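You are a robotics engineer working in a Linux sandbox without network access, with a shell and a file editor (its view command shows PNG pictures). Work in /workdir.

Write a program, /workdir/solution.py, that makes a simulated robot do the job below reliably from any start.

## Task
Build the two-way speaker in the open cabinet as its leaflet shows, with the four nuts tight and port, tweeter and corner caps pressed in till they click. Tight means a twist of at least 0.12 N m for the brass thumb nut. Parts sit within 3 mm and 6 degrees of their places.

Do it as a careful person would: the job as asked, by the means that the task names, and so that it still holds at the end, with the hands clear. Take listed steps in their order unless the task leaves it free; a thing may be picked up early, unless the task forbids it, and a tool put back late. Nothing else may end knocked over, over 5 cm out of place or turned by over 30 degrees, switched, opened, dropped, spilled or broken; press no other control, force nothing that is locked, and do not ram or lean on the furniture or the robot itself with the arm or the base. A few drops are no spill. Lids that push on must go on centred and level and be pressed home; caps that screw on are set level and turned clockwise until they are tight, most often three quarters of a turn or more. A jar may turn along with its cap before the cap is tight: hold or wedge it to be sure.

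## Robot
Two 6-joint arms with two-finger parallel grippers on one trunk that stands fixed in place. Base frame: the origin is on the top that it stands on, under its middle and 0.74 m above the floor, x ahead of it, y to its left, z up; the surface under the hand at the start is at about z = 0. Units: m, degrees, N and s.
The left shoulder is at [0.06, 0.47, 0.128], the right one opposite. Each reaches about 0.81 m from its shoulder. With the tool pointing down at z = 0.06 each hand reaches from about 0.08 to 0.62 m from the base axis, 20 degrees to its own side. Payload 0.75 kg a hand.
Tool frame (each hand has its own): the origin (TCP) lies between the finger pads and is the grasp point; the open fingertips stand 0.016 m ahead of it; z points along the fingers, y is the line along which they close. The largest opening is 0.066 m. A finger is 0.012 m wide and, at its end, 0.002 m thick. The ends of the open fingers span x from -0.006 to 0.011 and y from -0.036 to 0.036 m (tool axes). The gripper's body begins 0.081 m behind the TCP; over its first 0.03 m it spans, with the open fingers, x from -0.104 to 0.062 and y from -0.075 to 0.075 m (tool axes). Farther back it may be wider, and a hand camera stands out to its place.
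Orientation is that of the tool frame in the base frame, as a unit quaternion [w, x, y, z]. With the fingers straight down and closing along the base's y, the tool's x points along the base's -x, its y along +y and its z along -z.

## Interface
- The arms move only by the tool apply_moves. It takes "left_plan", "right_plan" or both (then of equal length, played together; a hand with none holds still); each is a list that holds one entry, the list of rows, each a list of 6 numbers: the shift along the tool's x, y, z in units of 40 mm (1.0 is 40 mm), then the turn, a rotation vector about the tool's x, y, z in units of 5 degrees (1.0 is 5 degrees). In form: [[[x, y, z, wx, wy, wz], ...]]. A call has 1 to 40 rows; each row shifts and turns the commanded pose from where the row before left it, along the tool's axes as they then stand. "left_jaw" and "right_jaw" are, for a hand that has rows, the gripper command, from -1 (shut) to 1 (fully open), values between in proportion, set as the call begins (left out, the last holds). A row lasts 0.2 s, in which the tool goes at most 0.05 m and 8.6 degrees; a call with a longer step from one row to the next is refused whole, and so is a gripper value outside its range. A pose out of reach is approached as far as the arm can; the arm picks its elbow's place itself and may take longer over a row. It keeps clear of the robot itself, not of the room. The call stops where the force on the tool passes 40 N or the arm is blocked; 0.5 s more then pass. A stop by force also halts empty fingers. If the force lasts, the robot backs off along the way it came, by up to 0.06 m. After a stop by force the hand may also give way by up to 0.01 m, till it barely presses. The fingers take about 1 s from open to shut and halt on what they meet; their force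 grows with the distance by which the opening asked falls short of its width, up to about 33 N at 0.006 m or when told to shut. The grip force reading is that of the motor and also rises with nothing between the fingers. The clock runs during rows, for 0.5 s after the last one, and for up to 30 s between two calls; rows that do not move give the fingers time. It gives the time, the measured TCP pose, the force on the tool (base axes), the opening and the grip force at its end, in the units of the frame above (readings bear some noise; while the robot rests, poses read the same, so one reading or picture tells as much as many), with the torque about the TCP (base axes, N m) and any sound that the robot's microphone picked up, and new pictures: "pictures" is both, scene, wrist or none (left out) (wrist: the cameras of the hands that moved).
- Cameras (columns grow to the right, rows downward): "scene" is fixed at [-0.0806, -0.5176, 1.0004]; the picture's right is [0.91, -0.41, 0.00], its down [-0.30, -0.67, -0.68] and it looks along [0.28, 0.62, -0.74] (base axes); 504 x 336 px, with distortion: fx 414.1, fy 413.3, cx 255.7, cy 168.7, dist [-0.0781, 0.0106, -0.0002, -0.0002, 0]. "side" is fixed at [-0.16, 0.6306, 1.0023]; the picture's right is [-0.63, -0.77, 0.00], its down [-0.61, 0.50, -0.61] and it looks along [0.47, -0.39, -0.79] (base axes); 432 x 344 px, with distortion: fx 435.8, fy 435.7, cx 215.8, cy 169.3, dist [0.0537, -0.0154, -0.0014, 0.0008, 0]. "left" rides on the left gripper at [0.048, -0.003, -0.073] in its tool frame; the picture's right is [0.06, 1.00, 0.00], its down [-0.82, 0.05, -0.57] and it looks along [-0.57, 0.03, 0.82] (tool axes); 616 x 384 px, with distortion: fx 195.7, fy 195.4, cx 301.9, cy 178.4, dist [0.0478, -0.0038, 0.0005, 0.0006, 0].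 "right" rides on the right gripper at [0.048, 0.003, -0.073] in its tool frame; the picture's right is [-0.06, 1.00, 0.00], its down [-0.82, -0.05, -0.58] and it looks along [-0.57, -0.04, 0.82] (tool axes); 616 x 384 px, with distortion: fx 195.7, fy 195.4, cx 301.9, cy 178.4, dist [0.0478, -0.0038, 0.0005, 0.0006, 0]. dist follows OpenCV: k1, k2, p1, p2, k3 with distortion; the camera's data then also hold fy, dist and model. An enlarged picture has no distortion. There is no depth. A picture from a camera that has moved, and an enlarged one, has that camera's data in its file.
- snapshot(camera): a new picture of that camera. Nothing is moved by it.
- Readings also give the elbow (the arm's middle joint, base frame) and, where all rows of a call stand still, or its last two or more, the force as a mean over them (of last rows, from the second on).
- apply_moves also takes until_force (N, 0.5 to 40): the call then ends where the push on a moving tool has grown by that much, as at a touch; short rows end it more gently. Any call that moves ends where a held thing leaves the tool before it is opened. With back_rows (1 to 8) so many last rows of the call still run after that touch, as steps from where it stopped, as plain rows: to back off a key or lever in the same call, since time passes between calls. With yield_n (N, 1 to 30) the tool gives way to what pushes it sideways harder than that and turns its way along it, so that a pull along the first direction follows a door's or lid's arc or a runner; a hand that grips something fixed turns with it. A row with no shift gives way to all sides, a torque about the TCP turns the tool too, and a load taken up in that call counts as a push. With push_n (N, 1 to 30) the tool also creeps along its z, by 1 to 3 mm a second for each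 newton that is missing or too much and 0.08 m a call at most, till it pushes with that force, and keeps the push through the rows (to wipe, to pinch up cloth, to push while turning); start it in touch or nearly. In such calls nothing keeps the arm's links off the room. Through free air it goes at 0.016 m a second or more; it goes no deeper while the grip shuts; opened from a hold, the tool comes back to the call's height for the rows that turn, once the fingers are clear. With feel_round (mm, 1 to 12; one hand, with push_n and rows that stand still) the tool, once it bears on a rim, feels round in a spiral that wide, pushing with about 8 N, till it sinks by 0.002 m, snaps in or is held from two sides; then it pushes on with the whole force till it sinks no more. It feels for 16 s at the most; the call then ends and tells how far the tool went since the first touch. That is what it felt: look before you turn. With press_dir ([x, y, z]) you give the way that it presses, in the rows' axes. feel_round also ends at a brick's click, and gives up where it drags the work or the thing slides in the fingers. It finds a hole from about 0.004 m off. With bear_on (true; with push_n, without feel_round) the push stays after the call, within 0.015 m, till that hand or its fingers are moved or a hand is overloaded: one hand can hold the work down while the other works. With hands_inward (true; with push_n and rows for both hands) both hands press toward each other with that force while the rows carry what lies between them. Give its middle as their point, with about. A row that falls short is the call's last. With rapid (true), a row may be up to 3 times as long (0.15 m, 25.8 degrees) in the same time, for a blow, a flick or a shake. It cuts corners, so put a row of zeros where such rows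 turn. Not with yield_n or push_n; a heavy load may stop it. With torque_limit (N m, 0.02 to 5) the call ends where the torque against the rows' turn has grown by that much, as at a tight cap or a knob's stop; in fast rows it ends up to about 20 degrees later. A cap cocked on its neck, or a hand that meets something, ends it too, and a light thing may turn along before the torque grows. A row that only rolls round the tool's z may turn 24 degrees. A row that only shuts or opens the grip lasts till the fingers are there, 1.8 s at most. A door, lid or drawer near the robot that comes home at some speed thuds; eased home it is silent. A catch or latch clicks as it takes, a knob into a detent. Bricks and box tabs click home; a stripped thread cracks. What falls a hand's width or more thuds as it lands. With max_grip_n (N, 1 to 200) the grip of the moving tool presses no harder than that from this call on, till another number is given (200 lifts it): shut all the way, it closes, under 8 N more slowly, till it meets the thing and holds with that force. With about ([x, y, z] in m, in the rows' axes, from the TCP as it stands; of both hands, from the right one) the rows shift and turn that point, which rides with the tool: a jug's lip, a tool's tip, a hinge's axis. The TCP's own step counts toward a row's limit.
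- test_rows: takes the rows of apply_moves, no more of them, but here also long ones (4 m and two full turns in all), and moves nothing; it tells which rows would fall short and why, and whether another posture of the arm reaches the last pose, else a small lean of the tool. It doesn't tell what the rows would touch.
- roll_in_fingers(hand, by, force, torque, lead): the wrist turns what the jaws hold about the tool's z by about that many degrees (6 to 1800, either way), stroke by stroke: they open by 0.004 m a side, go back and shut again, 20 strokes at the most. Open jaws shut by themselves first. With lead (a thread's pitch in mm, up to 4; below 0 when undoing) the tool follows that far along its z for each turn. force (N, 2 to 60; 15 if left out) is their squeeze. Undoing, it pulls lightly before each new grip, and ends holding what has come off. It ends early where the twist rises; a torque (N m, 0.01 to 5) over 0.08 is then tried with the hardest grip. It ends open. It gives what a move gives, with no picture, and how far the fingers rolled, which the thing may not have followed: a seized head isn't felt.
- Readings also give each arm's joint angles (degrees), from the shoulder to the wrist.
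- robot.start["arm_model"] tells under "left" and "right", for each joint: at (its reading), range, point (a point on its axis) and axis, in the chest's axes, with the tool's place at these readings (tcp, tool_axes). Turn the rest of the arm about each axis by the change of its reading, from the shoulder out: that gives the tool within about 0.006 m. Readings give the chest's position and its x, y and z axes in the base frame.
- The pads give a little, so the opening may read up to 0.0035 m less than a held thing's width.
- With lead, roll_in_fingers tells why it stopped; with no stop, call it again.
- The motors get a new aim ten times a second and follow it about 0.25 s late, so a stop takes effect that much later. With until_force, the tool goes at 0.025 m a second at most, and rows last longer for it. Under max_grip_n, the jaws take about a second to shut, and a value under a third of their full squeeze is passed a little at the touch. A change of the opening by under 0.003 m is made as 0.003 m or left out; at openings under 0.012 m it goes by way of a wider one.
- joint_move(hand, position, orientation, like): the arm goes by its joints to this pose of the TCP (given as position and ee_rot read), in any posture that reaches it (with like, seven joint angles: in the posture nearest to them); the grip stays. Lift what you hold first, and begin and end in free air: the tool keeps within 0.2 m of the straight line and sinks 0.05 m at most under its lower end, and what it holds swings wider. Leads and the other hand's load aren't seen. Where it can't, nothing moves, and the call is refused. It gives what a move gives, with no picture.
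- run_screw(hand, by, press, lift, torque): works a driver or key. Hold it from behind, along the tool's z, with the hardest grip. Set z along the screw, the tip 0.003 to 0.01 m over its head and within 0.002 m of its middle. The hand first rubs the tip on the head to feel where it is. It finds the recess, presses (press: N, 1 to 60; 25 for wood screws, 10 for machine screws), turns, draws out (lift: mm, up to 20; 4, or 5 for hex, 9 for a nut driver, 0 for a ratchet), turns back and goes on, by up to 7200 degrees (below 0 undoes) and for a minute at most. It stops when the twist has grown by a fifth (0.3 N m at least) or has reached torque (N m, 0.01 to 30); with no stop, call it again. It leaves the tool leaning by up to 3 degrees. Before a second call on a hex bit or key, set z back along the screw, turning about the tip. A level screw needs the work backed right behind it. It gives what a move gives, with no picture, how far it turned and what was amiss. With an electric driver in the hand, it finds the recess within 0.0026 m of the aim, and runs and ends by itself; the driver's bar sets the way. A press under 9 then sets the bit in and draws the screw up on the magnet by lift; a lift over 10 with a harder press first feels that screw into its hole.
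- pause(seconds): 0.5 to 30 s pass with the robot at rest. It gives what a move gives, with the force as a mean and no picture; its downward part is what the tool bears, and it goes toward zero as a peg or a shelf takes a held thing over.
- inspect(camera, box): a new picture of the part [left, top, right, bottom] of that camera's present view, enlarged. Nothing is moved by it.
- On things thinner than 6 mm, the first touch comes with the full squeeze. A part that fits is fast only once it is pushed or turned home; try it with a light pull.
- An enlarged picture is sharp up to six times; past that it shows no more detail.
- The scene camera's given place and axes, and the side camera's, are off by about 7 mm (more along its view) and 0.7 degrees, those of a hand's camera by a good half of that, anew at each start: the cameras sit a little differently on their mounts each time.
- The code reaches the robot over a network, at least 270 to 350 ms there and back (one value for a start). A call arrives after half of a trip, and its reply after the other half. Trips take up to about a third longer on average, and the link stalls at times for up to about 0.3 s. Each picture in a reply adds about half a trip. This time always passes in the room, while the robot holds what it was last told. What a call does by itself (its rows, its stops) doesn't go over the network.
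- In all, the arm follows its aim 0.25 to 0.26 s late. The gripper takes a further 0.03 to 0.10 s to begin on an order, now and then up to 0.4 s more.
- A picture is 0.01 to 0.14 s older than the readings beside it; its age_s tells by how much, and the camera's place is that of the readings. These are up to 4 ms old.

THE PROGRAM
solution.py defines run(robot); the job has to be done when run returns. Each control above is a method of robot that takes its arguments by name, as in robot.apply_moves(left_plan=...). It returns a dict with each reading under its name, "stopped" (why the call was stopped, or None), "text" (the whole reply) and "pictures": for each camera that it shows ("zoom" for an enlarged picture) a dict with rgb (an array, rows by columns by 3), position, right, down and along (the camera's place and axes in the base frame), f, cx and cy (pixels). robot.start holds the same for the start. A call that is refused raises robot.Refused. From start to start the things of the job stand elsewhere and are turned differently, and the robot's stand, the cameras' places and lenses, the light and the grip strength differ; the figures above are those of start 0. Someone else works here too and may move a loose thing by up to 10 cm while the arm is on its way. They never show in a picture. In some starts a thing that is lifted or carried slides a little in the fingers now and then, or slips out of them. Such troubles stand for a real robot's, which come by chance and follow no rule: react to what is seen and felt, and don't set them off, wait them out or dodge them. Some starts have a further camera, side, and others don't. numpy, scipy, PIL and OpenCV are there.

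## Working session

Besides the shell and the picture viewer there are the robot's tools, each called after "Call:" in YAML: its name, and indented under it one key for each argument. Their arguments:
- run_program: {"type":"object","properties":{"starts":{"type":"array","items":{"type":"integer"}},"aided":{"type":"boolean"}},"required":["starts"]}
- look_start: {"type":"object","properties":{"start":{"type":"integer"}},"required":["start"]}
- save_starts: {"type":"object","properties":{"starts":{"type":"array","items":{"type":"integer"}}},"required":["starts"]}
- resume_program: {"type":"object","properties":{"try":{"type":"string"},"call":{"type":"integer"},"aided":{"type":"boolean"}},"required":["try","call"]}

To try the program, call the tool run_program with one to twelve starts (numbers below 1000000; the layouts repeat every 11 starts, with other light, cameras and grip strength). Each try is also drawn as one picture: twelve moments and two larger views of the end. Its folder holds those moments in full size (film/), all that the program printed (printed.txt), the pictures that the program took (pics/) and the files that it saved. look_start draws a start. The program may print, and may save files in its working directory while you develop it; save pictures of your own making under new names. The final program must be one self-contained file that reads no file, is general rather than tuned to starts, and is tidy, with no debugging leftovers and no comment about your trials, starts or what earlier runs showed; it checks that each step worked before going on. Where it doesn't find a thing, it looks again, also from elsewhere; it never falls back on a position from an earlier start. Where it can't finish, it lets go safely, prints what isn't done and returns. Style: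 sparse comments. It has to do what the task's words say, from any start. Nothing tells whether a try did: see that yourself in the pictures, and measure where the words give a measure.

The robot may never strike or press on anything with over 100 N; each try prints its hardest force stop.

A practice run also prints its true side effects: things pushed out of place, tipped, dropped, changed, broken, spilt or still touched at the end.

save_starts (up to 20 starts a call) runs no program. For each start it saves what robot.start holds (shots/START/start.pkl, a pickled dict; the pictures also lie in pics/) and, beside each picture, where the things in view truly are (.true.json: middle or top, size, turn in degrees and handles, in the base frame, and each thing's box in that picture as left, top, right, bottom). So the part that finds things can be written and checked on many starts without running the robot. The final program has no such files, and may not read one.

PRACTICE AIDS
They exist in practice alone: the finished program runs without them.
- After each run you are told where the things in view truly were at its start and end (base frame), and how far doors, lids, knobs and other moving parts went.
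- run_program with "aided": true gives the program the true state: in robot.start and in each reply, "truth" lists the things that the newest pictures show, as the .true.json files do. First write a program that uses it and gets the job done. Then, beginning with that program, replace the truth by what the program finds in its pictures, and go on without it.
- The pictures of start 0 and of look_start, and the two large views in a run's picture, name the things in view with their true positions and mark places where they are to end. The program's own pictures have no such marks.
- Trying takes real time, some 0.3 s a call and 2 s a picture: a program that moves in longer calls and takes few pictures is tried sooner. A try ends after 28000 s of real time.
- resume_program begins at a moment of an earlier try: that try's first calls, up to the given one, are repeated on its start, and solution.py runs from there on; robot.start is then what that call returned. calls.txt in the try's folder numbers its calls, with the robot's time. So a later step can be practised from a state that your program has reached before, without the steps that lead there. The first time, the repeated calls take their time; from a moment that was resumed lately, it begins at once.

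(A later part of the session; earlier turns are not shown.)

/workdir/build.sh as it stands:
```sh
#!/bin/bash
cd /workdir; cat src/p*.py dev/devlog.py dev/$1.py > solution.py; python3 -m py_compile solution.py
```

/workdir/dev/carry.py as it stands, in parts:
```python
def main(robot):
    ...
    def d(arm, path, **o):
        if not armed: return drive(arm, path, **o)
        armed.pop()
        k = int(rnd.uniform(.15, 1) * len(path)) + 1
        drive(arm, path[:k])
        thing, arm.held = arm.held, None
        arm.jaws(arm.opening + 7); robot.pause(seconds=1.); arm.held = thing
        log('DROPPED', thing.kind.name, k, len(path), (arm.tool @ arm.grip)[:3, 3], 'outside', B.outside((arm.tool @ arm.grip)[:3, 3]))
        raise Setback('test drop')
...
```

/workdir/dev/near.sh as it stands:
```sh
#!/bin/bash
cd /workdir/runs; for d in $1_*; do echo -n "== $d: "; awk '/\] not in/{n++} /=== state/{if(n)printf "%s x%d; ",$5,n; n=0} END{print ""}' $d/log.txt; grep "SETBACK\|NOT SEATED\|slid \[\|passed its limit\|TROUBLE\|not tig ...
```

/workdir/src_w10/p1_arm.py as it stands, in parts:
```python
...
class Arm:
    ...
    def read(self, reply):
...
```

```bash
cd /workdir; cut -c1-200 runs/046_start99/log.txt | grep -v "settle\|identify [^b]"; echo "042_start97/st/0824_washer.pkl 13" > dev/resume.txt; sed -n 436,470p runs/042_start97/log.txt | cut -c1-200
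```

```text
[359 796s] watch 3 0.9 0.93 180 [ 1.35 -1.68 -0.  ] [-0.   -0.   -0.37]
[361 799s] sight baffle 0.82 72 [ 0.25  2.69 -0.98]
[365 807s] take baffle left spin 180.0 pitch 0.0 skew 0.0 cant 0.0 room 32.3 miss 0.39 high -0.3
[366 809s] shut 47.7 32.7
[370 812s] held baffle 0.92 47 [ 2.23  0.31 -0.53] [0.55 0.94 2.29]
[372 819s] held baffle 0.96 49 [-0.08  0.03 -0.02] [-0.04 -0.05 -0.  ]
[373 819s] watch 5 0.89 0.91 109 [ 0.01 -0.05 -0.  ] [ 0.    0.   -0.01]
[380 834s] lower 10.6 [ 0.74 -0.61  3.85] [-1.5, -1.9, 8.7] 47.7
[380 834s] not in
[385 838s] held baffle 0.92 47 [-0.82 -0.21 -0.84] [-1.69  4.82 -0.32]
[386 838s] watch 5 0.88 0.93 106 [-1.08  0.28 -0.  ] [0.   0.   0.47]
[396 859s] lower 10.6 [0.49 1.93 6.37] [-1.6, 1.7, 20.3] 47.7
[396 859s] not in
[400 864s] held baffle 0.9 47 [-0.02 -0.19  0.13] [-0.17  0.19 -0.1 ]
[401 864s] watch 5 0.9 0.93 111 [ 0.02  0.06 -0.  ] [0. 0. 0.]
[405 873s] lower 10.6 [ 0.34 -1.02  4.87] [-3.8, 1.5, 16.8] 47.7
[405 873s] not in
[409 878s] held baffle 0.94 49 [-0.02  0.02 -0.16] [0.39 0.22 0.08]
[410 878s] watch 5 0.89 0.93 110 [ 0.06  0.12 -0.  ] [0.   0.   0.02]
[420 897s] lower 10.6 [0.13 1.3  6.53] [-1.1, 0.9, 14.8] 47.7
[420 897s] not in
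[423 901s] SETBACK the baffle would not go in
[426 908s] held baffle 0.98 51 [-0.05  0.07 -0.09] [0.07 0.22 0.02]
[428 912s] set down baffle [390.51 513.56   9.05]
[432 917s] watch 5 0.94 0.94 187 [ 0.12  0.08 -0.  ] [-0.   -0.   -0.03]
[434 925s] speaker 0.98 1.0 127 [ 1.3  -2.09 -0.01] [ 0.    0.   -0.37]
[435 925s] watch 3 0.93 0.94 186 [-1.42  2.11 -0.  ] [-0.   -0.    0.36]
[437 933s] sight baffle 0.86 79 [-0.05  0.11 -0.05]
[441 941s] take baffle left spin 180.0 pitch 0.0 skew 0.0 cant 0.0 room 30.41 miss 0.92 high -0.6
[442 942s] shut 47.7 32.7
[446 945s] held baffle 0.94 49 [ 2.08  0.33 -0.36] [0.38 0.89 2.44]
[448 953s] held baffle 0.92 47 [-0.1   0.06  0.02] [-0.04 -0.11 -0.02]
[449 953s] watch 5 0.89 0.92 109 [-0.03 -0.08 -0.  ] [0.   0.   0.02]
[453 962s] lower 10.6 [-0.37  1.12  2.49] [0.5, 0.7, 7.8] 47.7
[454 962s] held baffle 0.96 51 [-0.12 -0.13 -0.22] [-0.27  0.98 -0.09]
[455 965s] lower -1.4 [0.03 1.43 9.46] [-3.0, 2.0, 18.1] 47.7
[455 965s] not in
[460 970s] held baffle 0.92 48 [-0.74 -0.14 -0.59] [-1.39  4.99 -0.33]
[461 970s] watch 5 0.88 0.92 107 [ 0.18 -0.78 -0.  ] [ 0.    0.   -0.24]
[465 981s] lower 10.6 [0.11 0.58 5.16] [-2.8, 1.4, 19.8] 47.7
[465 981s] not in
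[469 986s] held baffle 0.85 44 [-0.06 -0.07 -0.31] [ 0.3   0.59 -0.08]
[470 986s] watch 5 0.89 0.93 109 [ 0.03  0.07 -0.  ] [0.   0.   0.01]
[477 1001s] lower 10.6 [-0.55  0.7   1.46] [0.4, -0.9, 4.5] 47.7
[478 1001s] held baffle 0.92 48 [ 0.02 -0.02 -0.12] [ 0.14  0.   -0.01]
[479 1004s] lower -1.4 [-0.07  1.42  5.92] [-2.4, 1.6, 11.6] 48.0
[479 1004s] not in
[483 1009s] held baffle 0.89 47 [-0.5  -0.1  -0.26] [-0.67  2.69 -0.36]
[484 1011s] SETBACK the baffle hangs askew in the fingers
[487 1018s] held baffle 0.92 49 [ 0.03 -0.    0.01] [0.01 0.   0.02]
[489 1022s] set down baffle [391.11 513.33   9.25]
[493 1026s] watch 5 0.94 0.95 189 [-0.23  0.14 -0.  ] [-0.   -0.    0.14]
[495 1033s] speaker 0.99 1.0 128 [-0.18  0.01 -0.01] [-0.    0.   -0.04]
[496 1033s] watch 3 0.94 0.95 188 [ 0.18  0.05 -0.  ] [-0.   -0.    0.03]
[498 1041s] sight baffle 0.84 74 [-0.01 -0.33  0.22]
[502 1049s] take baffle left spin 180.0 pitch 0.0 skew 0.0 cant 0.0 room 30.25 miss 0.23 high -0.59
[503 1051s] shut 47.7 32.3
[507 1054s] held baffle 0.94 48 [ 2.61  0.59 -0.37] [0.97 0.65 2.86]
[509 1061s] held baffle 0.92 47 [-0.05  0.    0.  ] [-0.03 -0.05 -0.02]
[510 1061s] watch 5 0.89 0.94 110 [-0.14 -0.08 -0.  ] [0.   0.   0.02]
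[514 1070s] lower 10.6 [0.02 0.02 0.61] [0.8, 0.3, 1.6] 47.7
[515 1070s] held baffle 0.94 48 [-0.01 -0.02 -0.03] [ 0.03  0.02 -0.03]
[516 1073s] lower -1.4 [-0.32  0.64  3.6 ] [-3.6, 2.2, 8.0] 47.7
[517 1075s] lower -2.0 [-0.14  0.61  3.08] [-1.3, 1.5, 4.8] 47.7
[521 1080s] speaker 0.47 0.86 52 [0.37 0.21 0.04] [-0.    0.   -0.15]
[522 1080s] seat both 0.64 [-0.02  0.04  0.03] 0.73 [-0.02  0.1   0.75]
[522 1080s] seat baffle 0.64 54 [-0.05  0.01  0.03] [0.   0.   0.09]
[524 1088s] speaker 0.94 0.99 220 [ 0.42 -0.36 -0.01] [-0.    0.    0.05]
[525 1088s] seat both 0.62 [-0.05  0.2   0.05] 0.69 [-0.07  0.19  0.89]
[525 1088s] seat baffle 0.62 148 [-0.07  0.19  0.05] [ 0.   -0.    0.05]
[525 1088s] === state baffle wall 721
[819 1562s] lower -2.0 [-0.13  0.44  2.48] [-1.1, -0.2, 8.9] 14.5
[823 1567s] speaker 0.85 0.98 150 [-0.   -0.72 -0.  ] [-0.    0.   -0.03]
[824 1567s] seat both 0.94 [0.57 0.57 0.  ] 0.94 [0.48 0.56 0.28]
[824 1567s] seat washer 0.94 60 [0.57 0.57 0.  ] [-0. -0. -0.]
[824 1567s] === state washer wall 1278
[826 1573s] sight thumb nut 0.98 63 [ 0.16 -1.29  0.1 ]
[830 1581s]   settle [ 0.65 -1.01  0.41] [ 0.11 -0.06  0.19 -0.13  0.    0.38] [79.68 25.53 95.17 -2.62 60.62  5.33]
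[833 1585s]   settle [-0.55  0.22 -0.82] [ 0.18 -0.17  0.11 -0.59 -0.17  0.37] [79.76 25.42 95.09 -3.08 60.45  5.32]
[833 1585s] take thumb nut left spin 285.0 pitch 0.0 skew 0.0 cant 0.0 room 26.88 miss 0.59 high 0.82
[834 1586s] shut 19.6 29.3
[837 1590s] held thumb nut 1.0 41 [-0.26  0.12  0.3 ] [ 0.24  0.32 -0.  ]
[840 1598s] DROPPED thumb nut 18 18 [292.81 215.29 125.05] outside -38.3
[841 1599s] SETBACK lost over the seat
[844 1602s] speaker 0.9 0.94 130 [ 0.23 -0.21  0.01] [-0.   -0.   -0.22]
[845 1602s] seat both 0.4 [-1.05  0.51 -0.  ] 0.6 [-0.38  1.12 -5.57]
[845 1602s] seat thumb nut 0.4 25 [-1.05  0.51 -0.  ] [-0. -0. -0.]
[847 1606s] speaker 0.94 0.98 151 [0.12 0.09 0.01] [-0.    0.   -0.06]
[848 1606s] seat both 0.39 [-0.17  0.08 -0.  ] 0.38 [ 1.2   0.05 -1.88]
[848 1606s] seat thumb nut 0.39 42 [-0.17  0.08 -0.  ] [-0. -0. -0.]
[850 1612s] speaker 0.97 0.99 166 [-0.23 -0.23 -0.  ] [0.   0.   0.05]
[851 1612s] seat both 0.38 [-0.16  0.1  -0.  ] 0.4 [ 0.43 -0.03 -3.97]
[851 1612s] seat thumb nut 0.38 58 [-0.16  0.1  -0.  ] [-0.  0. -0.]
[851 1612s] NOT SEATED False
[853 1616s] identify thumb nut []
[853 1616s] fallen thumb nut []
[855 1620s] perched thumb nut 1 1.0 0.6 [ -7.96 -80.56  92.02   2.66   1.75 -89.65]
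[855 1620s] perched thumb nut 1 2.0 0.67 [ -72.18 -103.73   88.88   -0.97   -2.53   95.54]
[855 1620s] perched thumb nut 1 6.0 0.62 [-40.51 -47.34  91.57  -4.6   -0.92 178.97]
[855 1620s] perched thumb nut 1 12.0 0.64 [ -5.04 -80.34  87.4    1.48   2.98 -89.58]
[855 1620s] perched thumb nut 1 14.5 0.65 [ 15.47 -80.65  93.13   1.75   2.67 -89.63]
[855 1620s] perched thumb nut 1 16.0 0.66 [ 26.33 -80.65  92.78   2.89   1.44 -89.59]
[855 1620s] perched thumb nut 1 24.5 0.69 [ 22.66 -80.43  88.4    3.01   1.37 -89.64]
[857 1653s] examine thumb nut [(1, 44, 0.77), (0, -29, 0.45), (2, -70, 0.37)] [283.13 156.  ]
[857 1653s] SETBACK the thumb nut is not in its place
[860 1657s] watch 5 0.64 0.96 270 [-0.53  0.39 -0.01] [-0.   -0.   -0.03]
```

```bash
cd /workdir && ls runs/041_start94/st runs/041_start95/st | head -60; sed -i 's/k = int(rnd.uniform(.15, 1) \* len(path)) + 1/k = int(rnd.uniform(float(os.environ.get("LOW", .15)) if not os.path.exists("\/workdir\/dev\/low.txt") else float(open("\/workdir\/dev\/low.txt").read()), 1) * len(path)) + 1/' dev/carry.py; echo .8 > dev/low.txt; grep -n "k = int" dev/carry.py; bash dev/near.sh 041 | cut -c1-220 | head -70
```

```text
runs/041_start94/st:
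0059_survey.pkl
0087_crossover.pkl
0143_block.pkl
0195_block.pkl
0280_brace.pkl
0316_baffle.pkl
0386_tweeter.pkl
0450_port.pkl
0488_woofer.pkl
0520_washer.pkl
0586_washer.pkl
0624_washer.pkl
0761_washer.pkl
0851_nut.pkl
0925_nut.pkl
1016_nut.pkl
1113_nut.pkl
1177_cap.pkl
1220_cap.pkl
1269_cap.pkl
1326_cap.pkl

runs/041_start95/st:
0059_survey.pkl
0087_crossover.pkl
0143_block.pkl
0217_block.pkl
0258_brace.pkl
0284_baffle.pkl
0340_tweeter.pkl
0411_port.pkl
0446_woofer.pkl
0475_washer.pkl
0522_washer.pkl
0551_washer.pkl
0604_washer.pkl
0700_nut.pkl
0791_nut.pkl
0885_nut.pkl
0979_nut.pkl
1025_cap.pkl
1071_cap.pkl
1110_cap.pkl
1161_cap.pkl
11:        k = int(rnd.uniform(float(os.environ.get("LOW", .15)) if not os.path.exists("/workdir/dev/low.txt") else float(open("/workdir/dev/low.txt").read()), 1) * len(path)) + 1
== 041_start100: block x6; 
[123 265s] SETBACK the damping block hangs askew in the fingers
[202 398s] SETBACK the damping block hangs askew in the fingers
[258 495s] SETBACK the damping block hangs askew in the fingers
== 041_start101: washer x1; cap x1; 
[228 458s] SETBACK the brace hangs askew in the fingers
== 041_start102: 
== 041_start103: washer x1; washer x1; nut x2; 
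== 041_start104: baffle x1; washer x1; 
[184 387s]   ~ apply_moves {'stopped': 'stopped in row 1 (left hand): the force on the tool passed its limit at 40 N (the readings are from 
== 041_start105: baffle x1; 
== 041_start94: brace x2; washer x2; washer x4; 
[721 1287s] SETBACK the washer would not go in
== 041_start95: 
== 041_start96: washer x1; 
== 041_start97: washer x1; 
[445 837s] SETBACK the washer hangs askew in the fingers
== 041_start98: block x1; 
[129 275s] SETBACK the damping block slipped out of the fingers
== 041_start99: 
[448 834s] SETBACK the washer slipped out of the fingers
```

```bash
cd /workdir && echo "041_start95/st/0258_brace.pkl 5 baffle:4" > dev/resume.txt && ./build.sh carry; sed -n 60,150p runs/041_start100/log.txt | grep -v settle | cut -c1-180
```

```text
[105 236s] speaker 0.92 0.94 115 [0.   0.04 0.01] [ 0.    0.   -0.07]
[108 241s] held damping block 0.85 39 [ 0.   -0.1  -0.02] [-0.14  0.36 -0.  ]
[109 241s] speaker 0.93 0.99 74 [ 0.05 -0.14 -0.01] [0.   0.   0.09]
[116 254s] lower -0.4 [-0.22 -0.12  1.26] [0.7, 0.1, 2.2] 38.9
[118 254s] held damping block 0.75 33 [ 2.46  0.74 -0.  ] [-0.24 16.49 -0.93]
[118 254s] not in
[122 263s] held damping block 0.82 36 [-0.1  -0.38 -0.  ] [-0.5  -0.75  0.1 ]
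[123 265s] SETBACK the damping block hangs askew in the fingers
[126 273s] held damping block 0.74 32 [-0.15  0.04  0.05] [0.24 0.23 0.35]
[128 277s] set down damping block [453.71 467.95   3.15]
[132 282s] watch 5 0.98 0.99 241 [ 0.06  0.22 -0.  ] [ 0.    0.   -0.02]
[134 287s] speaker 0.94 0.97 205 [ 0.44  0.1  -0.01] [ 0.    0.   -0.03]
[136 292s] sight damping block 1.0 51 [-10.12  -0.49   0.49]
[138 294s] sight damping block 1.0 58 [-0.03 -0.24 -0.07]
[142 302s] take damping block left spin 0.0 pitch 0.0 skew 0.0 cant 0.0 room 64.14 miss 0.87 high 1.53
[143 304s] shut 38.9 32.7
[146 307s] held damping block 0.98 45 [ 0.37  0.56 -0.15] [ 0.62 -1.73 -0.59]
[148 315s] held damping block 0.96 46 [-0.22 -0.13  0.52] [-0.08  1.09  0.33]
[149 315s] speaker 0.92 0.98 122 [-0.55 -0.37  0.01] [ 0.    0.   -0.01]
[152 320s] held damping block 0.88 42 [-0.01 -0.1  -0.05] [-0.16  0.72  0.01]
[153 320s] speaker 0.96 0.99 75 [-0.08 -0.   -0.  ] [0.   0.   0.05]
[157 329s] lower -0.4 [ 0.42 -0.89  0.39] [-0.5, -1.3, 10.7] 38.9
[159 329s] held damping block 0.82 41 [ 4.46  0.41 -4.65] [-1.89 -5.99 -1.61]
[159 329s] not in
[164 337s] held damping block 0.89 41 [-3.83 -0.88  4.89] [1.09 4.1  1.12]
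[165 337s] speaker 0.95 0.99 115 [ 0.49  0.5  -0.01] [ 0.   -0.   -0.08]
[168 344s] held damping block 0.85 41 [-0.17  0.04  0.16] [0.43 1.79 0.45]
[169 344s] speaker 0.99 0.99 82 [-0.15 -0.41  0.02] [-0.   -0.    0.01]
[173 352s] lower -0.4 [ 0.52 -0.67  0.36] [0.2, -1.1, 9.9] 38.9
[175 352s] held damping block 0.79 41 [  9.57   2.17 -10.08] [-1.1  -5.82 -1.53]
[175 352s] not in
[180 361s] held damping block 0.73 36 [-3.84 -1.82  5.5 ] [ 1.12 13.74  1.43]
[181 361s] speaker 0.89 0.96 108 [ 0.06  0.29 -0.01] [ 0.    0.   -0.07]
[185 369s] held damping block 0.82 37 [-3.96 -0.68  4.32] [-0.79  6.45 -1.86]
[186 369s] speaker 0.71 0.94 50 [0.29 0.41 0.01] [-0.   -0.   -0.06]
[196 389s] lower -0.4 [-1.81 -1.89  6.98] [2.2, 7.4, 22.9] 38.9
[196 389s] not in
[201 395s] held damping block 0.96 44 [-5.88  0.09  1.33] [-0.15 -3.97  0.63]
[202 398s] SETBACK the damping block hangs askew in the fingers
[205 407s] held damping block 0.72 33 [ 0.13  0.09 -0.24] [ 0.24 -0.24  0.12]
[207 411s] set down damping block [452.72 489.74   2.91]
[211 416s] watch 5 0.97 0.99 238 [-1.29  2.74 -0.  ] [0.   0.   0.18]
[213 421s] speaker 0.93 0.95 207 [ 0.49  0.31 -0.01] [-0.    0.   -0.02]
[215 426s] sight damping block 1.0 58 [-0.9   0.01  0.43]
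[219 434s] take damping block left spin 0.0 pitch 0.0 skew 0.0 cant 0.0 room 60.3 miss 0.34 high -0.41
[220 436s] shut 38.9 33.1
[223 439s] held damping block 0.96 45 [0.27 0.57 1.02] [ 0.78 -1.49 -0.43]
[225 446s] held damping block 0.98 45 [-0.21 -0.22  0.37] [-0.42  1.01  0.36]
[226 446s] speaker 0.9 0.95 119 [-0.54 -0.46 -0.  ] [0. 0. 0.]
[229 451s] held damping block 0.91 41 [-0.29 -0.23  0.28] [-0.21  0.   -0.26]
[230 451s] speaker 0.92 0.99 72 [-0.16  0.16  0.  ] [ 0.   -0.    0.03]
[234 460s] lower -0.4 [-0.64 -0.55  1.2 ] [0.7, -1.6, 3.0] 38.9
[236 460s] held damping block 0.86 38 [-0.82  1.28  3.45] [-0.48 16.89 -0.9 ]
[236 460s] not in
[241 468s] held damping block 0.93 43 [ 1.99 -1.21 -3.1 ] [  0.33 -16.23   1.05]
[242 468s] speaker 0.94 0.96 107 [ 0.67 -0.07  0.01] [ 0.   -0.   -0.14]
[245 476s] held damping block 0.8 37 [ 0.06 -0.01 -0.11] [-0.02  0.13  0.04]
[246 476s] speaker 0.91 0.99 74 [-0.12 -0.01  0.02] [-0.   -0.    0.02]
[250 484s] lower -0.4 [-0.05  0.07  0.42] [0.6, -0.8, 12.5] 38.9
[252 484s] held damping block 0.78 35 [ 5.39 -0.35 -4.28] [-0.03 11.77 -0.96]
[252 484s] not in
[257 492s] held damping block 0.82 36 [-4.8   1.11  4.59] [-0.72  5.39  0.27]
[258 495s] SETBACK the damping block hangs askew in the fingers
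[261 504s] held damping block 0.79 34 [-0.14 -0.22  0.05] [0.65 0.22 0.46]
[263 508s] set down damping block [458.06 487.78   6.06]
[267 513s] watch 5 0.98 0.99 241 [ 0.04  0.06 -0.  ] [0.   0.   0.01]
[269 518s] speaker 0.93 0.96 207 [ 0.27  0.25 -0.  ] [-0.    0.   -0.02]
[271 523s] sight damping block 1.0 45 [-10.7   -0.45   0.12]
[273 526s] sight damping block 1.0 58 [-0.08 -0.03 -0.05]
[277 533s] take damping block left spin 0.0 pitch 0.0 skew 0.0 cant 0.0 room 65.92 miss 0.77 high 0.35
[278 535s] shut 38.9 32.7
[281 538s] held damping block 0.91 42 [0.94 0.26 0.62] [ 0.09 -1.74 -0.4 ]
[283 545s] held damping block 1.0 46 [-0.22  0.01  0.38] [0.14 1.02 0.37]
[284 545s] speaker 0.94 0.97 115 [-0.28 -0.39  0.  ] [0.   0.   0.01]
[287 550s] held damping block 0.91 41 [-0.48 -0.28  0.43] [-0.27 -0.36 -0.33]
[288 550s] speaker 0.93 0.98 79 [-0.22  0.27  0.02] [ 0. -0. -0.]
```

Call:
resume_program:
  try: "041_start95"
  call: 258

```text
start 95: the program ran to its end; ended at 687 s after 95 calls; force stops 0; side effects: none; picture: runs/047_start95/film.png
truly, at the start (base frame, m): open speaker cabinet middle [0.335, 0.198, 0.049], turned -89.0 degrees; crossover board middle [0.108, 0.225, 0.013], turned -178.0 degrees; wooden brace middle [0.448, 0.514, 0.015], turned -135.0 degrees; damping block middle [0.65, -0.076, 0.015], turned 93.0 degrees; damping block middle [0.441, -0.107, 0.015], turned -90.0 degrees; speaker baffle middle [0.335, 0.366, 0.026], turned -94.0 degrees; square woofer middle [0.248, 0.034, 0.028], turned 82.0 degrees; orange washer middle [0.093, 0.004, 0.003], turned -88.0 degrees; orange washer middle [0.423, -0.053, 0.003], turned -139.0 degrees; orange washer middle [0.486, 0.099, 0.003], turned 165.0 degrees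; orange washer middle [0.151, 0.115, 0.003], turned 144.0 degrees; port tube middle [0.357, -0.113, 0.024], turned -92.0 degrees; dome tweeter middle [0.439, 0.018, 0.014], turned -104.0 degrees; brass thumb nut middle [0.559, -0.125, 0.006], turned 18.0 degrees; grey corner cap middle [0.119, 0.305, 0.007], turned -10.0 degrees; brass thumb nut middle [0.5, -0.023, 0.006], turned 180.0 degrees
truly, at the end (base frame, m): open speaker cabinet middle [0.334, 0.199, 0.049], turned -89.0 degrees; crossover board middle [0.286, 0.198, 0.026], turned 91.0 degrees; wooden brace middle [0.345, 0.2, 0.063], turned 91.0 degrees; damping block middle [0.394, 0.175, 0.024], turned -89.0 degrees; damping block middle [0.393, 0.227, 0.024], turned 91.0 degrees; speaker baffle middle [0.334, 0.199, 0.094], turned -89.0 degrees; square woofer middle [0.248, 0.034, 0.028], turned 82.0 degrees; orange washer middle [0.093, 0.004, 0.003], turned -88.0 degrees; orange washer middle [0.423, -0.053, 0.003], turned -139.0 degrees; orange washer middle [0.486, 0.099, 0.003], turned 165.0 degrees; orange washer middle [0.151, 0.115, 0.003], turned 144.0 degrees; port tube middle [0.357, -0.113, 0.024], turned -92.0 degrees; dome tweeter middle [0.439, 0.018, 0.014], turned -104.0 degrees; brass thumb nut middle [0.559, -0.125, 0.006], turned 18.0 degrees; grey corner cap middle [0.119, 0.305, 0.007], turned -10.0 degrees; brass thumb nut middle [0.5, -0.023, 0.006], turned 180.0 degrees
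DONE
```

```bash
cd /workdir; cut -c1-200 runs/047_start95/log.txt | grep -v "settle\|identify [^b]"
```

```text
[260 527s] watch 3 0.92 0.93 156 [0.31 0.03 0.  ] [ 0.    0.   -0.09]
[262 532s] sight baffle 0.88 93 [-0.16  0.6  -0.37]
[266 540s] take baffle left spin 0.0 pitch 0.0 skew 0.0 cant 0.0 room 16.3 miss 0.54 high 0.23
[267 542s] shut 47.7 31.8
[270 545s] held baffle 0.86 61 [2.2  0.22 0.38] [ 0.39 -0.45  2.7 ]
[273 553s] DROPPED baffle 16 16 [330.85 204.61 108.32] outside -39.98
[274 554s] SETBACK lost over the seat
[277 558s] speaker 0.95 0.99 138 [ 0.41 -0.5   0.03] [0.   0.   0.06]
[278 558s] seat both 0.84 [0.07 0.08 0.02] 0.83 [0.   0.03 0.46]
[278 558s] seat baffle 0.84 87 [0.05 0.06 0.02] [ 0.01 -0.    0.06]
[278 558s] NOT SEATED False
[287 576s] held baffle 0.87 62 [ 1.46 -0.5  -0.51] [-0.04  0.12 -0.22]
[290 582s] DROPPED baffle 6 6 [328.78 203.05 121.28] outside -39.97
[291 583s] SETBACK lost over the seat
[294 586s] speaker 0.97 0.99 151 [-0.41 -0.39  0.03] [0.   0.   0.32]
[295 586s] seat both 0.8 [0.05 0.05 0.02] 0.83 [-0.01 -0.    0.47]
[295 586s] seat baffle 0.8 87 [0.02 0.04 0.03] [ 0.01 -0.    0.06]
[295 586s] NOT SEATED False
[302 601s] held baffle 0.83 59 [ 1.3  -0.6   0.19] [ 0.24 -0.16 -0.19]
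[305 607s] DROPPED baffle 6 7 [330.09 204.92 132.46] outside -39.97
[306 609s] SETBACK lost over the seat
[309 612s] speaker 0.98 1.0 150 [-0.98  0.1   0.04] [ 0.    0.   -0.22]
[310 612s] seat both 0.79 [0.04 0.1  0.02] 0.85 [0.01 0.04 0.54]
[310 612s] seat baffle 0.79 88 [0.02 0.08 0.03] [ 0.01 -0.    0.05]
[310 612s] NOT SEATED False
[317 627s] held baffle 0.9 64 [ 1.39 -0.8   1.68] [0.51 0.21 0.16]
[320 633s] DROPPED baffle 7 7 [328.55 207.06 124.56] outside -39.96
[321 634s] SETBACK lost over the seat
[324 638s] speaker 0.98 1.0 149 [ 0.96 -0.45  0.03] [0.   0.   0.02]
[325 638s] seat both 0.82 [0.05 0.08 0.02] 0.86 [0.01 0.04 0.47]
[325 638s] seat baffle 0.82 88 [0.02 0.06 0.02] [ 0.01 -0.    0.07]
[325 638s] NOT SEATED False
[335 658s] held baffle 0.85 60 [ 0.76 -0.91  1.51] [ 0.3   0.08 -0.19]
[337 661s] held baffle 0.83 59 [ 0.04 -0.06  0.01] [0.   0.01 0.01]
[338 661s] watch 5 0.85 0.87 81 [-0.34 -0.24 -0.  ] [-0.   -0.    0.04]
[342 670s] lower 10.6 [ 0.3   0.52 -0.52] [0.1, -0.1, 0.6] 48.6
[343 670s] held baffle 0.85 60 [-0.02 -0.04 -0.04] [ 0.07  0.11 -0.06]
[344 673s] lower -1.4 [0.85 0.93 1.43] [-0.8, -1.5, 4.9] 48.6
[345 674s] lower -2.0 [0.85 0.93 1.95] [0.5, -0.6, 13.0] 48.6
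[349 679s] speaker 0.96 0.99 143 [0.49 0.45 0.05] [ 0.   -0.    0.11]
[350 679s] seat both 0.83 [0.03 0.11 0.03] 0.87 [0.   0.08 0.57]
[350 679s] seat baffle 0.83 85 [0.02 0.09 0.03] [ 0.01 -0.    0.04]
[350 679s] === state baffle wall 558
```

```bash
cd /workdir && python3 - <<'E'
import re
s=open('dev/carry.py').read()
s=re.sub(r"k = int\(rnd.*", "k = int(rnd.uniform(*map(float, open('/workdir/dev/low.txt').read().split())) * len(path)) + 1", s)
open('dev/carry.py','w').write(s)
E
echo ".72 .8" > dev/low.txt; echo "041_start95/st/0258_brace.pkl 5 baffle:1" > dev/resume.txt && ./build.sh carry
```

```text
(no output)
```

Call:
resume_program:
  try: "041_start95"
  call: 258

```text
start 95: the program ran to its end; ended at 636 s after 63 calls; force stops 0; side effects: none; picture: runs/048_start95/film.png
truly, at the start (base frame, m): open speaker cabinet middle [0.335, 0.198, 0.049], turned -89.0 degrees; crossover board middle [0.108, 0.225, 0.013], turned -178.0 degrees; wooden brace middle [0.448, 0.514, 0.015], turned -135.0 degrees; damping block middle [0.65, -0.076, 0.015], turned 93.0 degrees; damping block middle [0.441, -0.107, 0.015], turned -90.0 degrees; speaker baffle middle [0.335, 0.366, 0.026], turned -94.0 degrees; square woofer middle [0.248, 0.034, 0.028], turned 82.0 degrees; orange washer middle [0.093, 0.004, 0.003], turned -88.0 degrees; orange washer middle [0.423, -0.053, 0.003], turned -139.0 degrees; orange washer middle [0.486, 0.099, 0.003], turned 165.0 degrees; orange washer middle [0.151, 0.115, 0.003], turned 144.0 degrees; port tube middle [0.357, -0.113, 0.024], turned -92.0 degrees; dome tweeter middle [0.439, 0.018, 0.014], turned -104.0 degrees; brass thumb nut middle [0.559, -0.125, 0.006], turned 18.0 degrees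; grey corner cap middle [0.119, 0.305, 0.007], turned -10.0 degrees; brass thumb nut middle [0.5, -0.023, 0.006], turned 180.0 degrees
truly, at the end (base frame, m): open speaker cabinet middle [0.335, 0.198, 0.049], turned -89.0 degrees; crossover board middle [0.287, 0.198, 0.026], turned 91.0 degrees; wooden brace middle [0.347, 0.199, 0.063], turned 91.0 degrees; damping block middle [0.396, 0.175, 0.024], turned -89.0 degrees; damping block middle [0.394, 0.226, 0.024], turned 91.0 degrees; speaker baffle middle [0.335, 0.199, 0.094], turned -89.0 degrees; square woofer middle [0.248, 0.034, 0.028], turned 82.0 degrees; orange washer middle [0.093, 0.004, 0.003], turned -88.0 degrees; orange washer middle [0.423, -0.053, 0.003], turned -139.0 degrees; orange washer middle [0.486, 0.099, 0.003], turned 165.0 degrees; orange washer middle [0.151, 0.115, 0.003], turned 144.0 degrees; port tube middle [0.357, -0.113, 0.024], turned -92.0 degrees; dome tweeter middle [0.439, 0.018, 0.014], turned -104.0 degrees; brass thumb nut middle [0.559, -0.125, 0.006], turned 18.0 degrees; grey corner cap middle [0.119, 0.305, 0.007], turned -10.0 degrees; brass thumb nut middle [0.5, -0.023, 0.006], turned 180.0 degrees
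DONE
```

```bash
cd /workdir; cut -c1-240 runs/048_start95/log.txt | grep -v "settle\|identify [^b]"
```

```text
[260 527s] watch 3 0.92 0.93 156 [0.3  0.03 0.  ] [ 0.    0.   -0.09]
[262 532s] sight baffle 0.87 93 [-0.27  0.64 -0.55]
[266 540s] take baffle left spin 0.0 pitch 0.0 skew 0.0 cant 0.0 room 16.3 miss 0.25 high -0.36
[267 542s] shut 48.5 31.6
[271 545s] held baffle 0.89 65 [ 2.32  0.48 -3.55] [0.56 1.71 2.83]
[274 554s] DROPPED baffle 13 16 [332.15 219.49 143.08] outside -39.98
[275 555s] SETBACK lost over the seat
[278 559s] speaker 0.25 0.42 32 [-14.91  -6.16   0.01] [ 0.   -0.    1.44]
[280 563s] speaker 0.39 0.57 91 [-16.12   1.38   0.01] [ 0.   -0.    0.01]
[281 563s] seat both 0.31 [0.94 2.42 0.01] 0.89 [ 0.33  0.91 10.79]
[281 563s] seat baffle 0.89 136 [ 1.02  1.11 13.29] [ 0.07  8.49 -0.71]
[283 569s] speaker 0.34 0.55 78 [0.04 2.01 0.  ] [ 0.    0.   -1.88]
[284 569s] seat both 0.25 [-0.35 -0.07  0.02] 0.51 [ 0.71 -1.23 11.82]
[284 569s] seat baffle 0.51 154 [ 0.7 -1.6 14.5] [0.21 8.75 1.2 ]
[284 569s] NOT SEATED False
[286 574s] identify baffle []
[286 574s] fallen baffle []
[286 574s] inside baffle [(94, 0, array([ 1., -1., 91.]), 8)]
[288 578s] examine baffle [(0, 126, 0.92)] [331.1  220.88]
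[288 578s] SETBACK the baffle is not in its place
[292 590s] sight baffle 0.82 87 [ 0.44  0.31 -0.5 ]
[296 598s] take baffle left spin 0.0 pitch 0.0 skew 0.0 cant 0.0 room 18.01 miss 0.84 high 0.05
[297 600s] shut 47.8 32.1
[300 602s] held baffle 0.87 62 [1.74 0.17 0.69] [ 0.32 -0.18  2.49]
[302 606s] held baffle 0.85 60 [ 0.01 -0.04 -0.02] [-0.02  0.05  0.02]
[303 606s] watch 5 0.94 0.95 91 [16.29 -2.89 -0.  ] [ 0.   -0.    1.93]
[305 609s] held baffle 0.83 59 [ 0.01 -0.07 -0.02] [0.06 0.08 0.  ]
[306 609s] watch 5 0.86 0.88 80 [0.05 0.04 0.  ] [-0.   -0.    0.01]
[310 618s] lower 10.6 [0.03 0.07 0.65] [0.0, -1.6, -0.3] 47.7
[311 618s] held baffle 0.89 63 [ 0.01  0.05 -0.01] [-0.05  0.06  0.03]
[312 621s] lower -1.4 [0.42 0.48 1.79] [1.9, -0.6, 3.5] 47.7
[313 622s] lower -2.0 [0.42 0.48 2.39] [-0.5, 0.2, 2.5] 47.7
[317 627s] speaker 0.93 1.0 136 [-0.52 -0.52  0.06] [-0.  -0.   0.2]
[318 627s] seat both 0.82 [0.06 0.17 0.03] 0.8 [-0.01  0.1   0.65]
[318 627s] seat baffle 0.82 85 [0.04 0.16 0.03] [ 0.01 -0.    0.06]
[318 627s] === state baffle wall 116
```

```bash
cd /workdir && echo ".85 .999" > dev/low.txt; echo "041_start95/st/0604_washer.pkl 18 nut:4,cap:2" > dev/resume.txt && ./build.sh carry
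```

```text
(no output)
```

Call:
resume_program:
  try: "041_start95"
  call: 604

```text
start 95: the program ran to its end; ended at 3156 s after 828 calls; force stops 0; side effects: none; picture: runs/049_start95/film.png
truly, at the start (base frame, m): open speaker cabinet middle [0.335, 0.198, 0.049], turned -89.0 degrees; crossover board middle [0.108, 0.225, 0.013], turned -178.0 degrees; wooden brace middle [0.448, 0.514, 0.015], turned -135.0 degrees; damping block middle [0.65, -0.076, 0.015], turned 93.0 degrees; damping block middle [0.441, -0.107, 0.015], turned -90.0 degrees; speaker baffle middle [0.335, 0.366, 0.026], turned -94.0 degrees; square woofer middle [0.248, 0.034, 0.028], turned 82.0 degrees; orange washer middle [0.093, 0.004, 0.003], turned -88.0 degrees; orange washer middle [0.423, -0.053, 0.003], turned -139.0 degrees; orange washer middle [0.486, 0.099, 0.003], turned 165.0 degrees; orange washer middle [0.151, 0.115, 0.003], turned 144.0 degrees; port tube middle [0.357, -0.113, 0.024], turned -92.0 degrees; dome tweeter middle [0.439, 0.018, 0.014], turned -104.0 degrees; brass thumb nut middle [0.559, -0.125, 0.006], turned 18.0 degrees; grey corner cap middle [0.119, 0.305, 0.007], turned -10.0 degrees; brass thumb nut middle [0.5, -0.023, 0.006], turned 180.0 degrees
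truly, at the end (base frame, m): 
TROUBLE thumb nut no thumb nut was found
TROUBLE corner cap the corner cap is out of reach
TROUBLE corner cap the corner cap is out of reach
DONE
```

```bash
cd /workdir; cut -c1-260 runs/049_start95/log.txt | grep "DROPPED\|SETBACK\|TROUBLE\|perched\|examine\|state\|NOT SEATED\|take \|set down\|tight\|fallen" | head -120
```

```text
[611 1148s] take thumb nut left spin 180.0 pitch -12.0 skew 0.0 cant 0.0 room 7.5 miss 0.91 high -0.34
[620 1168s] set down thumb nut [490.21 490.28   0.17]
[628 1181s] take thumb nut left spin 0.0 pitch 0.0 skew 0.0 cant 0.0 room 34.8 miss 0.9 high -0.63
[635 1194s] DROPPED thumb nut 21 24 [278.33 242.3  141.54] outside -32.21
[636 1196s] SETBACK test drop
[639 1200s] fallen thumb nut []
[641 1204s] perched thumb nut [(107, 0, array([-37., -48.,  94.])), (101, 0, array([-38., -49.,  95.])), (100, 0, array([-38., -49.,  95.])), (49, 0, array([  6., -36.,  75.])), (49, 0, array([  6., -36.,  75.])), (49, 0, array([  6., -37.,  75.]))]
[643 1236s] examine thumb nut [(0, 74, 0.95), (1, -2, 0.59), (2, -66, 0.4)] [278.67 242.67]
[653 1254s] take thumb nut left spin 60.0 pitch 0.0 skew 0.0 cant 0.0 room 9.25 miss 0.42 high 0.87
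[715 1374s] tight [0.13, 0.12, 0.18, 0.32]
[719 1377s] === state nut wall 1129
[722 1387s] examine thumb nut [(0, 75, 0.95), (1, -56, 0.31), (2, -73, 0.39)] [ 173.04 -166.54]
[731 1404s] take thumb nut right spin 75.0 pitch 0.0 skew 0.0 cant 0.0 room 60.09 miss 0.62 high 1.26
[739 1418s] set down thumb nut [149.74  30.1    0.22]
[744 1432s] examine thumb nut [(0, 69, 0.93), (2, -49, 0.46), (1, -51, 0.33)] [149.21  29.3 ]
[750 1444s] take thumb nut left spin 285.0 pitch 0.0 skew 0.0 cant 0.0 room 27.65 miss 0.55 high 0.6
[757 1456s] DROPPED thumb nut 18 19 [246.15 156.5  139.36] outside -22.79
[758 1458s] SETBACK lost over the seat
[768 1472s] NOT SEATED False
[770 1476s] fallen thumb nut []
[772 1481s] perched thumb nut [(51, 0, array([  3., -36.,  76.])), (49, 0, array([  3., -36.,  76.]))]
[774 1513s] examine thumb nut [(0, 22, 0.74), (2, 17, 0.66), (1, -4, 0.58)] [294.15 199.1 ]
[777 1525s] examine thumb nut [(1, -13, 0.54), (0, -29, 0.47), (2, -41, 0.46)] [293.83 208.93]
[780 1537s] examine thumb nut [(0, 13, 0.68), (1, -9, 0.55), (2, -15, 0.55)] [295.99 205.63]
[782 1542s] SETBACK the thumb nut is not in its place
[789 1552s] examine thumb nut [(1, -46, 0.36), (0, -58, 0.33), (2, -98, 0.32)] [276.12 140.49]
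[792 1564s] examine thumb nut [(1, -124, 0.07), (2, -163, 0.07), (0, -999, 0.0)] [278.3  132.31]
[795 1576s] examine thumb nut [(1, -68, 0.25), (0, -75, 0.25), (2, -138, 0.21)] [280.25 128.73]
[797 1580s] fallen thumb nut []
[799 1585s] perched thumb nut [(64, 1, array([ 64., -94.,  88.])), (62, 1, array([-27., -93.,  89.]))]
[801 1617s] examine thumb nut [(1, 11, 0.65), (0, -30, 0.46), (2, -39, 0.47)] [236.46 139.96]
[804 1629s] examine thumb nut [(1, -34, 0.47), (0, -38, 0.42), (2, -71, 0.4)] [239.25 142.13]
[807 1641s] examine thumb nut [(1, 8, 0.64), (2, -25, 0.52), (0, -35, 0.44)] [235.91 145.55]
[809 1646s] examine thumb nut [(1, -14, 0.53), (0, -68, 0.27), (2, -103, 0.26)] [248.54 232.73]
[812 1658s] examine thumb nut [(1, -1, 0.59), (0, -32, 0.45), (2, -68, 0.38)] [244.29 226.39]
[815 1670s] examine thumb nut [(1, -14, 0.5), (0, -46, 0.36), (2, -93, 0.3)] [248.36 237.84]
[817 1675s] fallen thumb nut []
[819 1678s] fallen thumb nut []
[821 1682s] fallen thumb nut [(0.88, 1, array([217.,  81.]))]
[823 1687s] examine thumb nut [(0, -999, 0.0), (1, -999, 0.0), (2, -999, 0.0)] [217.4  81.4]
[826 1698s] examine thumb nut [(0, -999, 0.0), (1, -999, 0.0), (2, -999, 0.0)] [217.4  81.4]
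[829 1710s] examine thumb nut [(0, -999, 0.0), (1, -999, 0.0), (2, -999, 0.0)] [217.4  81.4]
[855 1763s] examine thumb nut [(1, -107, 0.18), (2, -170, 0.12), (0, -999, 0.0)] [237.31 127.04]
[858 1775s] examine thumb nut [(0, -108, 0.09), (1, -113, 0.13), (2, -182, 0.09)] [244.07 123.65]
[861 1787s] examine thumb nut [(1, -39, 0.39), (0, -94, 0.16), (2, -178, 0.1)] [237.62 122.25]
[863 1791s] fallen thumb nut []
[865 1796s] perched thumb nut [(68, 1, array([ 62., -95.,  89.])), (65, 1, array([ 65., -95.,  88.])), (50, 0, array([  1., -39.,  76.]))]
[867 1828s] examine thumb nut [(1, 1, 0.6), (0, -30, 0.46), (2, -36, 0.48)] [236.44 139.07]
[870 1840s] examine thumb nut [(2, 16, 0.65), (1, -15, 0.51), (0, -32, 0.45)] [235.62 142.91]
[873 1852s] examine thumb nut [(1, 3, 0.61), (0, -31, 0.45), (2, -36, 0.48)] [236.05 140.11]
[875 1858s] examine thumb nut [(1, 14, 0.66), (2, 13, 0.64), (0, 1, 0.61)] [290.78 200.45]
[878 1870s] examine thumb nut [(0, -17, 0.52), (1, -20, 0.5), (2, -39, 0.47)] [291.98 214.51]
[881 1882s] examine thumb nut [(0, 3, 0.61), (1, -14, 0.54), (2, -24, 0.53)] [293.18 206.11]
[883 1887s] fallen thumb nut []
[885 1890s] fallen thumb nut []
[889 1898s] examine thumb nut [(1, -52, 0.33), (0, -110, 0.08), (2, -196, 0.05)] [229.66 107.49]
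[892 1910s] examine thumb nut [(1, -86, 0.14), (2, -180, 0.07), (0, -999, 0.0)] [229.   105.59]
[895 1922s] examine thumb nut [(0, -999, 0.0), (1, -999, 0.0), (2, -999, 0.0)] [230.53  95.1 ]
[897 1926s] fallen thumb nut []
[899 1930s] perched thumb nut [(75, 1, array([ 65., -96.,  88.])), (72, 1, array([ 61., -96.,  90.])), (71, 1, array([ 64., -94.,  88.])), (48, 0, array([  4., -36.,  74.]))]
[901 1963s] examine thumb nut [(0, 7, 0.64), (1, 3, 0.62), (2, -25, 0.52)] [233.7  139.38]
[904 1975s] examine thumb nut [(0, 24, 0.71), (1, -24, 0.49), (2, -84, 0.33)] [232.9  142.01]
[907 1987s] examine thumb nut [(1, 11, 0.65), (0, -12, 0.55), (2, -37, 0.48)] [235.54 139.96]
[909 1992s] examine thumb nut [(0, 15, 0.69), (1, 14, 0.68), (2, 12, 0.63)] [294.32 199.95]
[912 2004s] examine thumb nut [(1, -11, 0.55), (0, -33, 0.46), (2, -50, 0.43)] [293.26 211.14]
[915 2016s] examine thumb nut [(1, -13, 0.55), (0, -17, 0.52), (2, -28, 0.51)] [296.47 203.73]
[917 2021s] fallen thumb nut []
[919 2025s] fallen thumb nut []
[921 2028s] fallen thumb nut []
[947 2080s] examine thumb nut [(1, -41, 0.38), (0, -108, 0.09), (2, -178, 0.1)] [218.63 122.43]
[950 2091s] examine thumb nut [(1, -41, 0.38), (0, -115, 0.06), (2, -158, 0.12)] [217.43 140.15]
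[953 2103s] examine thumb nut [(1, -37, 0.41), (0, -98, 0.14), (2, -186, 0.08)] [233.82 122.62]
[955 2108s] fallen thumb nut []
[957 2112s] perched thumb nut [(67, 1, array([ 62., -96.,  89.])), (67, 1, array([ 65., -94.,  88.])), (66, 1, array([ 64., -94.,  88.])), (53, 0, array([  4., -36.,  76.])), (50, 0, array([  1., -39.,  76.]))]
[959 2145s] examine thumb nut [(1, -1, 0.59), (0, -16, 0.52), (2, -51, 0.43)] [236.36 139.47]
[962 2157s] examine thumb nut [(2, 27, 0.69), (1, -24, 0.47), (0, -38, 0.42)] [234.84 141.78]
[965 2168s] examine thumb nut [(1, 7, 0.64), (0, -30, 0.46), (2, -33, 0.49)] [235.69 140.25]
[967 2174s] examine thumb nut [(0, 19, 0.71), (2, 2, 0.61), (1, -7, 0.57)] [294.   199.18]
[970 2185s] examine thumb nut [(1, -8, 0.56), (0, -29, 0.47), (2, -41, 0.46)] [294.23 212.55]
[973 2197s] examine thumb nut [(0, 24, 0.74), (1, -10, 0.54), (2, -15, 0.55)] [295.88 205.44]
[975 2202s] fallen thumb nut []
[977 2205s] fallen thumb nut []
[979 2208s] fallen thumb nut [(0.81, 1, array([236.,  82.]))]
[981 2213s] examine thumb nut [(0, -999, 0.0), (1, -999, 0.0), (2, -999, 0.0)] [236.07  82.07]
[984 2224s] examine thumb nut [(1, -124, 0.11), (2, -196, 0.04), (0, -999, 0.0)] [241.69  90.54]
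[987 2236s] examine thumb nut [(0, -999, 0.0), (1, -999, 0.0), (2, -999, 0.0)] [236.07  82.07]
[1013 2288s] examine thumb nut [(1, -41, 0.38), (0, -110, 0.08), (2, -182, 0.09)] [222.62 113.61]
[1016 2300s] examine thumb nut [(1, -41, 0.38), (0, -112, 0.07), (2, -176, 0.11)] [217.38 139.55]
[1019 2311s] examine thumb nut [(1, -37, 0.41), (0, -95, 0.15), (2, -176, 0.11)] [233.2  122.71]
[1021 2316s] fallen thumb nut []
[1023 2320s] perched thumb nut [(67, 1, array([ 65., -95.,  88.]))]
[1025 2353s] examine thumb nut [(1, 10, 0.65), (0, -14, 0.53), (2, -36, 0.48)] [236.11 139.3 ]
[1028 2364s] examine thumb nut [(1, -22, 0.51), (0, -29, 0.46), (2, -78, 0.35)] [234.54 140.87]
[1031 2376s] examine thumb nut [(1, 3, 0.62), (0, -26, 0.48), (2, -36, 0.48)] [235.49 139.79]
[1033 2380s] fallen thumb nut []
[1035 2384s] fallen thumb nut []
[1037 2387s] fallen thumb nut []
[1061 2431s] fallen thumb nut []
[1064 2442s] examine thumb nut [(0, 80, 0.98), (1, -56, 0.26), (2, -88, 0.35)] [497.57 -14.08]
[1071 2460s] examine thumb nut [(0, 76, 0.96), (1, -56, 0.26), (2, -66, 0.42)] [413.13  28.51]
[1083 2481s] take thumb nut left spin 315.0 pitch 0.0 skew 0.0 cant 0.0 room 40.04 miss 0.82 high 0.3
[1140 2599s] tight [0.29, 0.31]
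[1144 2602s] === state nut wall 2712
[1147 2613s] examine thumb nut [(0, 85, 1.0), (1, -48, 0.35), (2, -86, 0.35)] [ 557.8  -116.13]
[1153 2624s] take thumb nut right spin 45.0 pitch -12.0 skew 0.0 cant 0.0 room 30.16 miss 0.45 high 0.6
[1161 2640s] set down thumb nut [189.01  30.33   0.17]
[1166 2654s] examine thumb nut [(0, 78, 0.96), (1, -49, 0.3), (2, -59, 0.43)] [189.23  29.42]
[1172 2666s] take thumb nut left spin 285.0 pitch 0.0 skew 0.0 cant 0.0 room 51.08 miss 0.39 high 0.21
[1179 2680s] DROPPED thumb nut 26 29 [328.6  235.64 139.32] outside -39.88
[1180 2681s] SETBACK lost over the seat
[1190 2696s] NOT SEATED False
[1192 2701s] fallen thumb nut [(0.51, 2, array([238.,  44.]))]
[1194 2706s] examine thumb nut [(2, 83, 0.85), (0, -1, 0.6), (1, -51, 0.38)] [236.38  36.13]
[1194 2706s] SETBACK the thumb nut is not in its place
[1208 2732s] take thumb nut left spin 240.0 pitch 38.0 skew 0.0 cant 0.0 room 15.67 miss 0.88 high -1.06
[1216 2750s] set down thumb nut [269.28  29.56  -0.81]
[1220 2759s] examine thumb nut [(1, 98, 0.98), (0, -61, 0.31), (2, -81, 0.37)] [268.9   27.86]
[1229 2779s] take thumb nut left spin 0.0 pitch 38.0 skew 0.0 cant 0.0 room 19.97 miss 0.43 high 0.38
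[1237 2794s] set down thumb nut [190.24  28.84   0.21]
[1241 2803s] examine thumb nut [(0, 82, 0.99), (1, -49, 0.3), (2, -61, 0.43)] [188.94  28.13]
```

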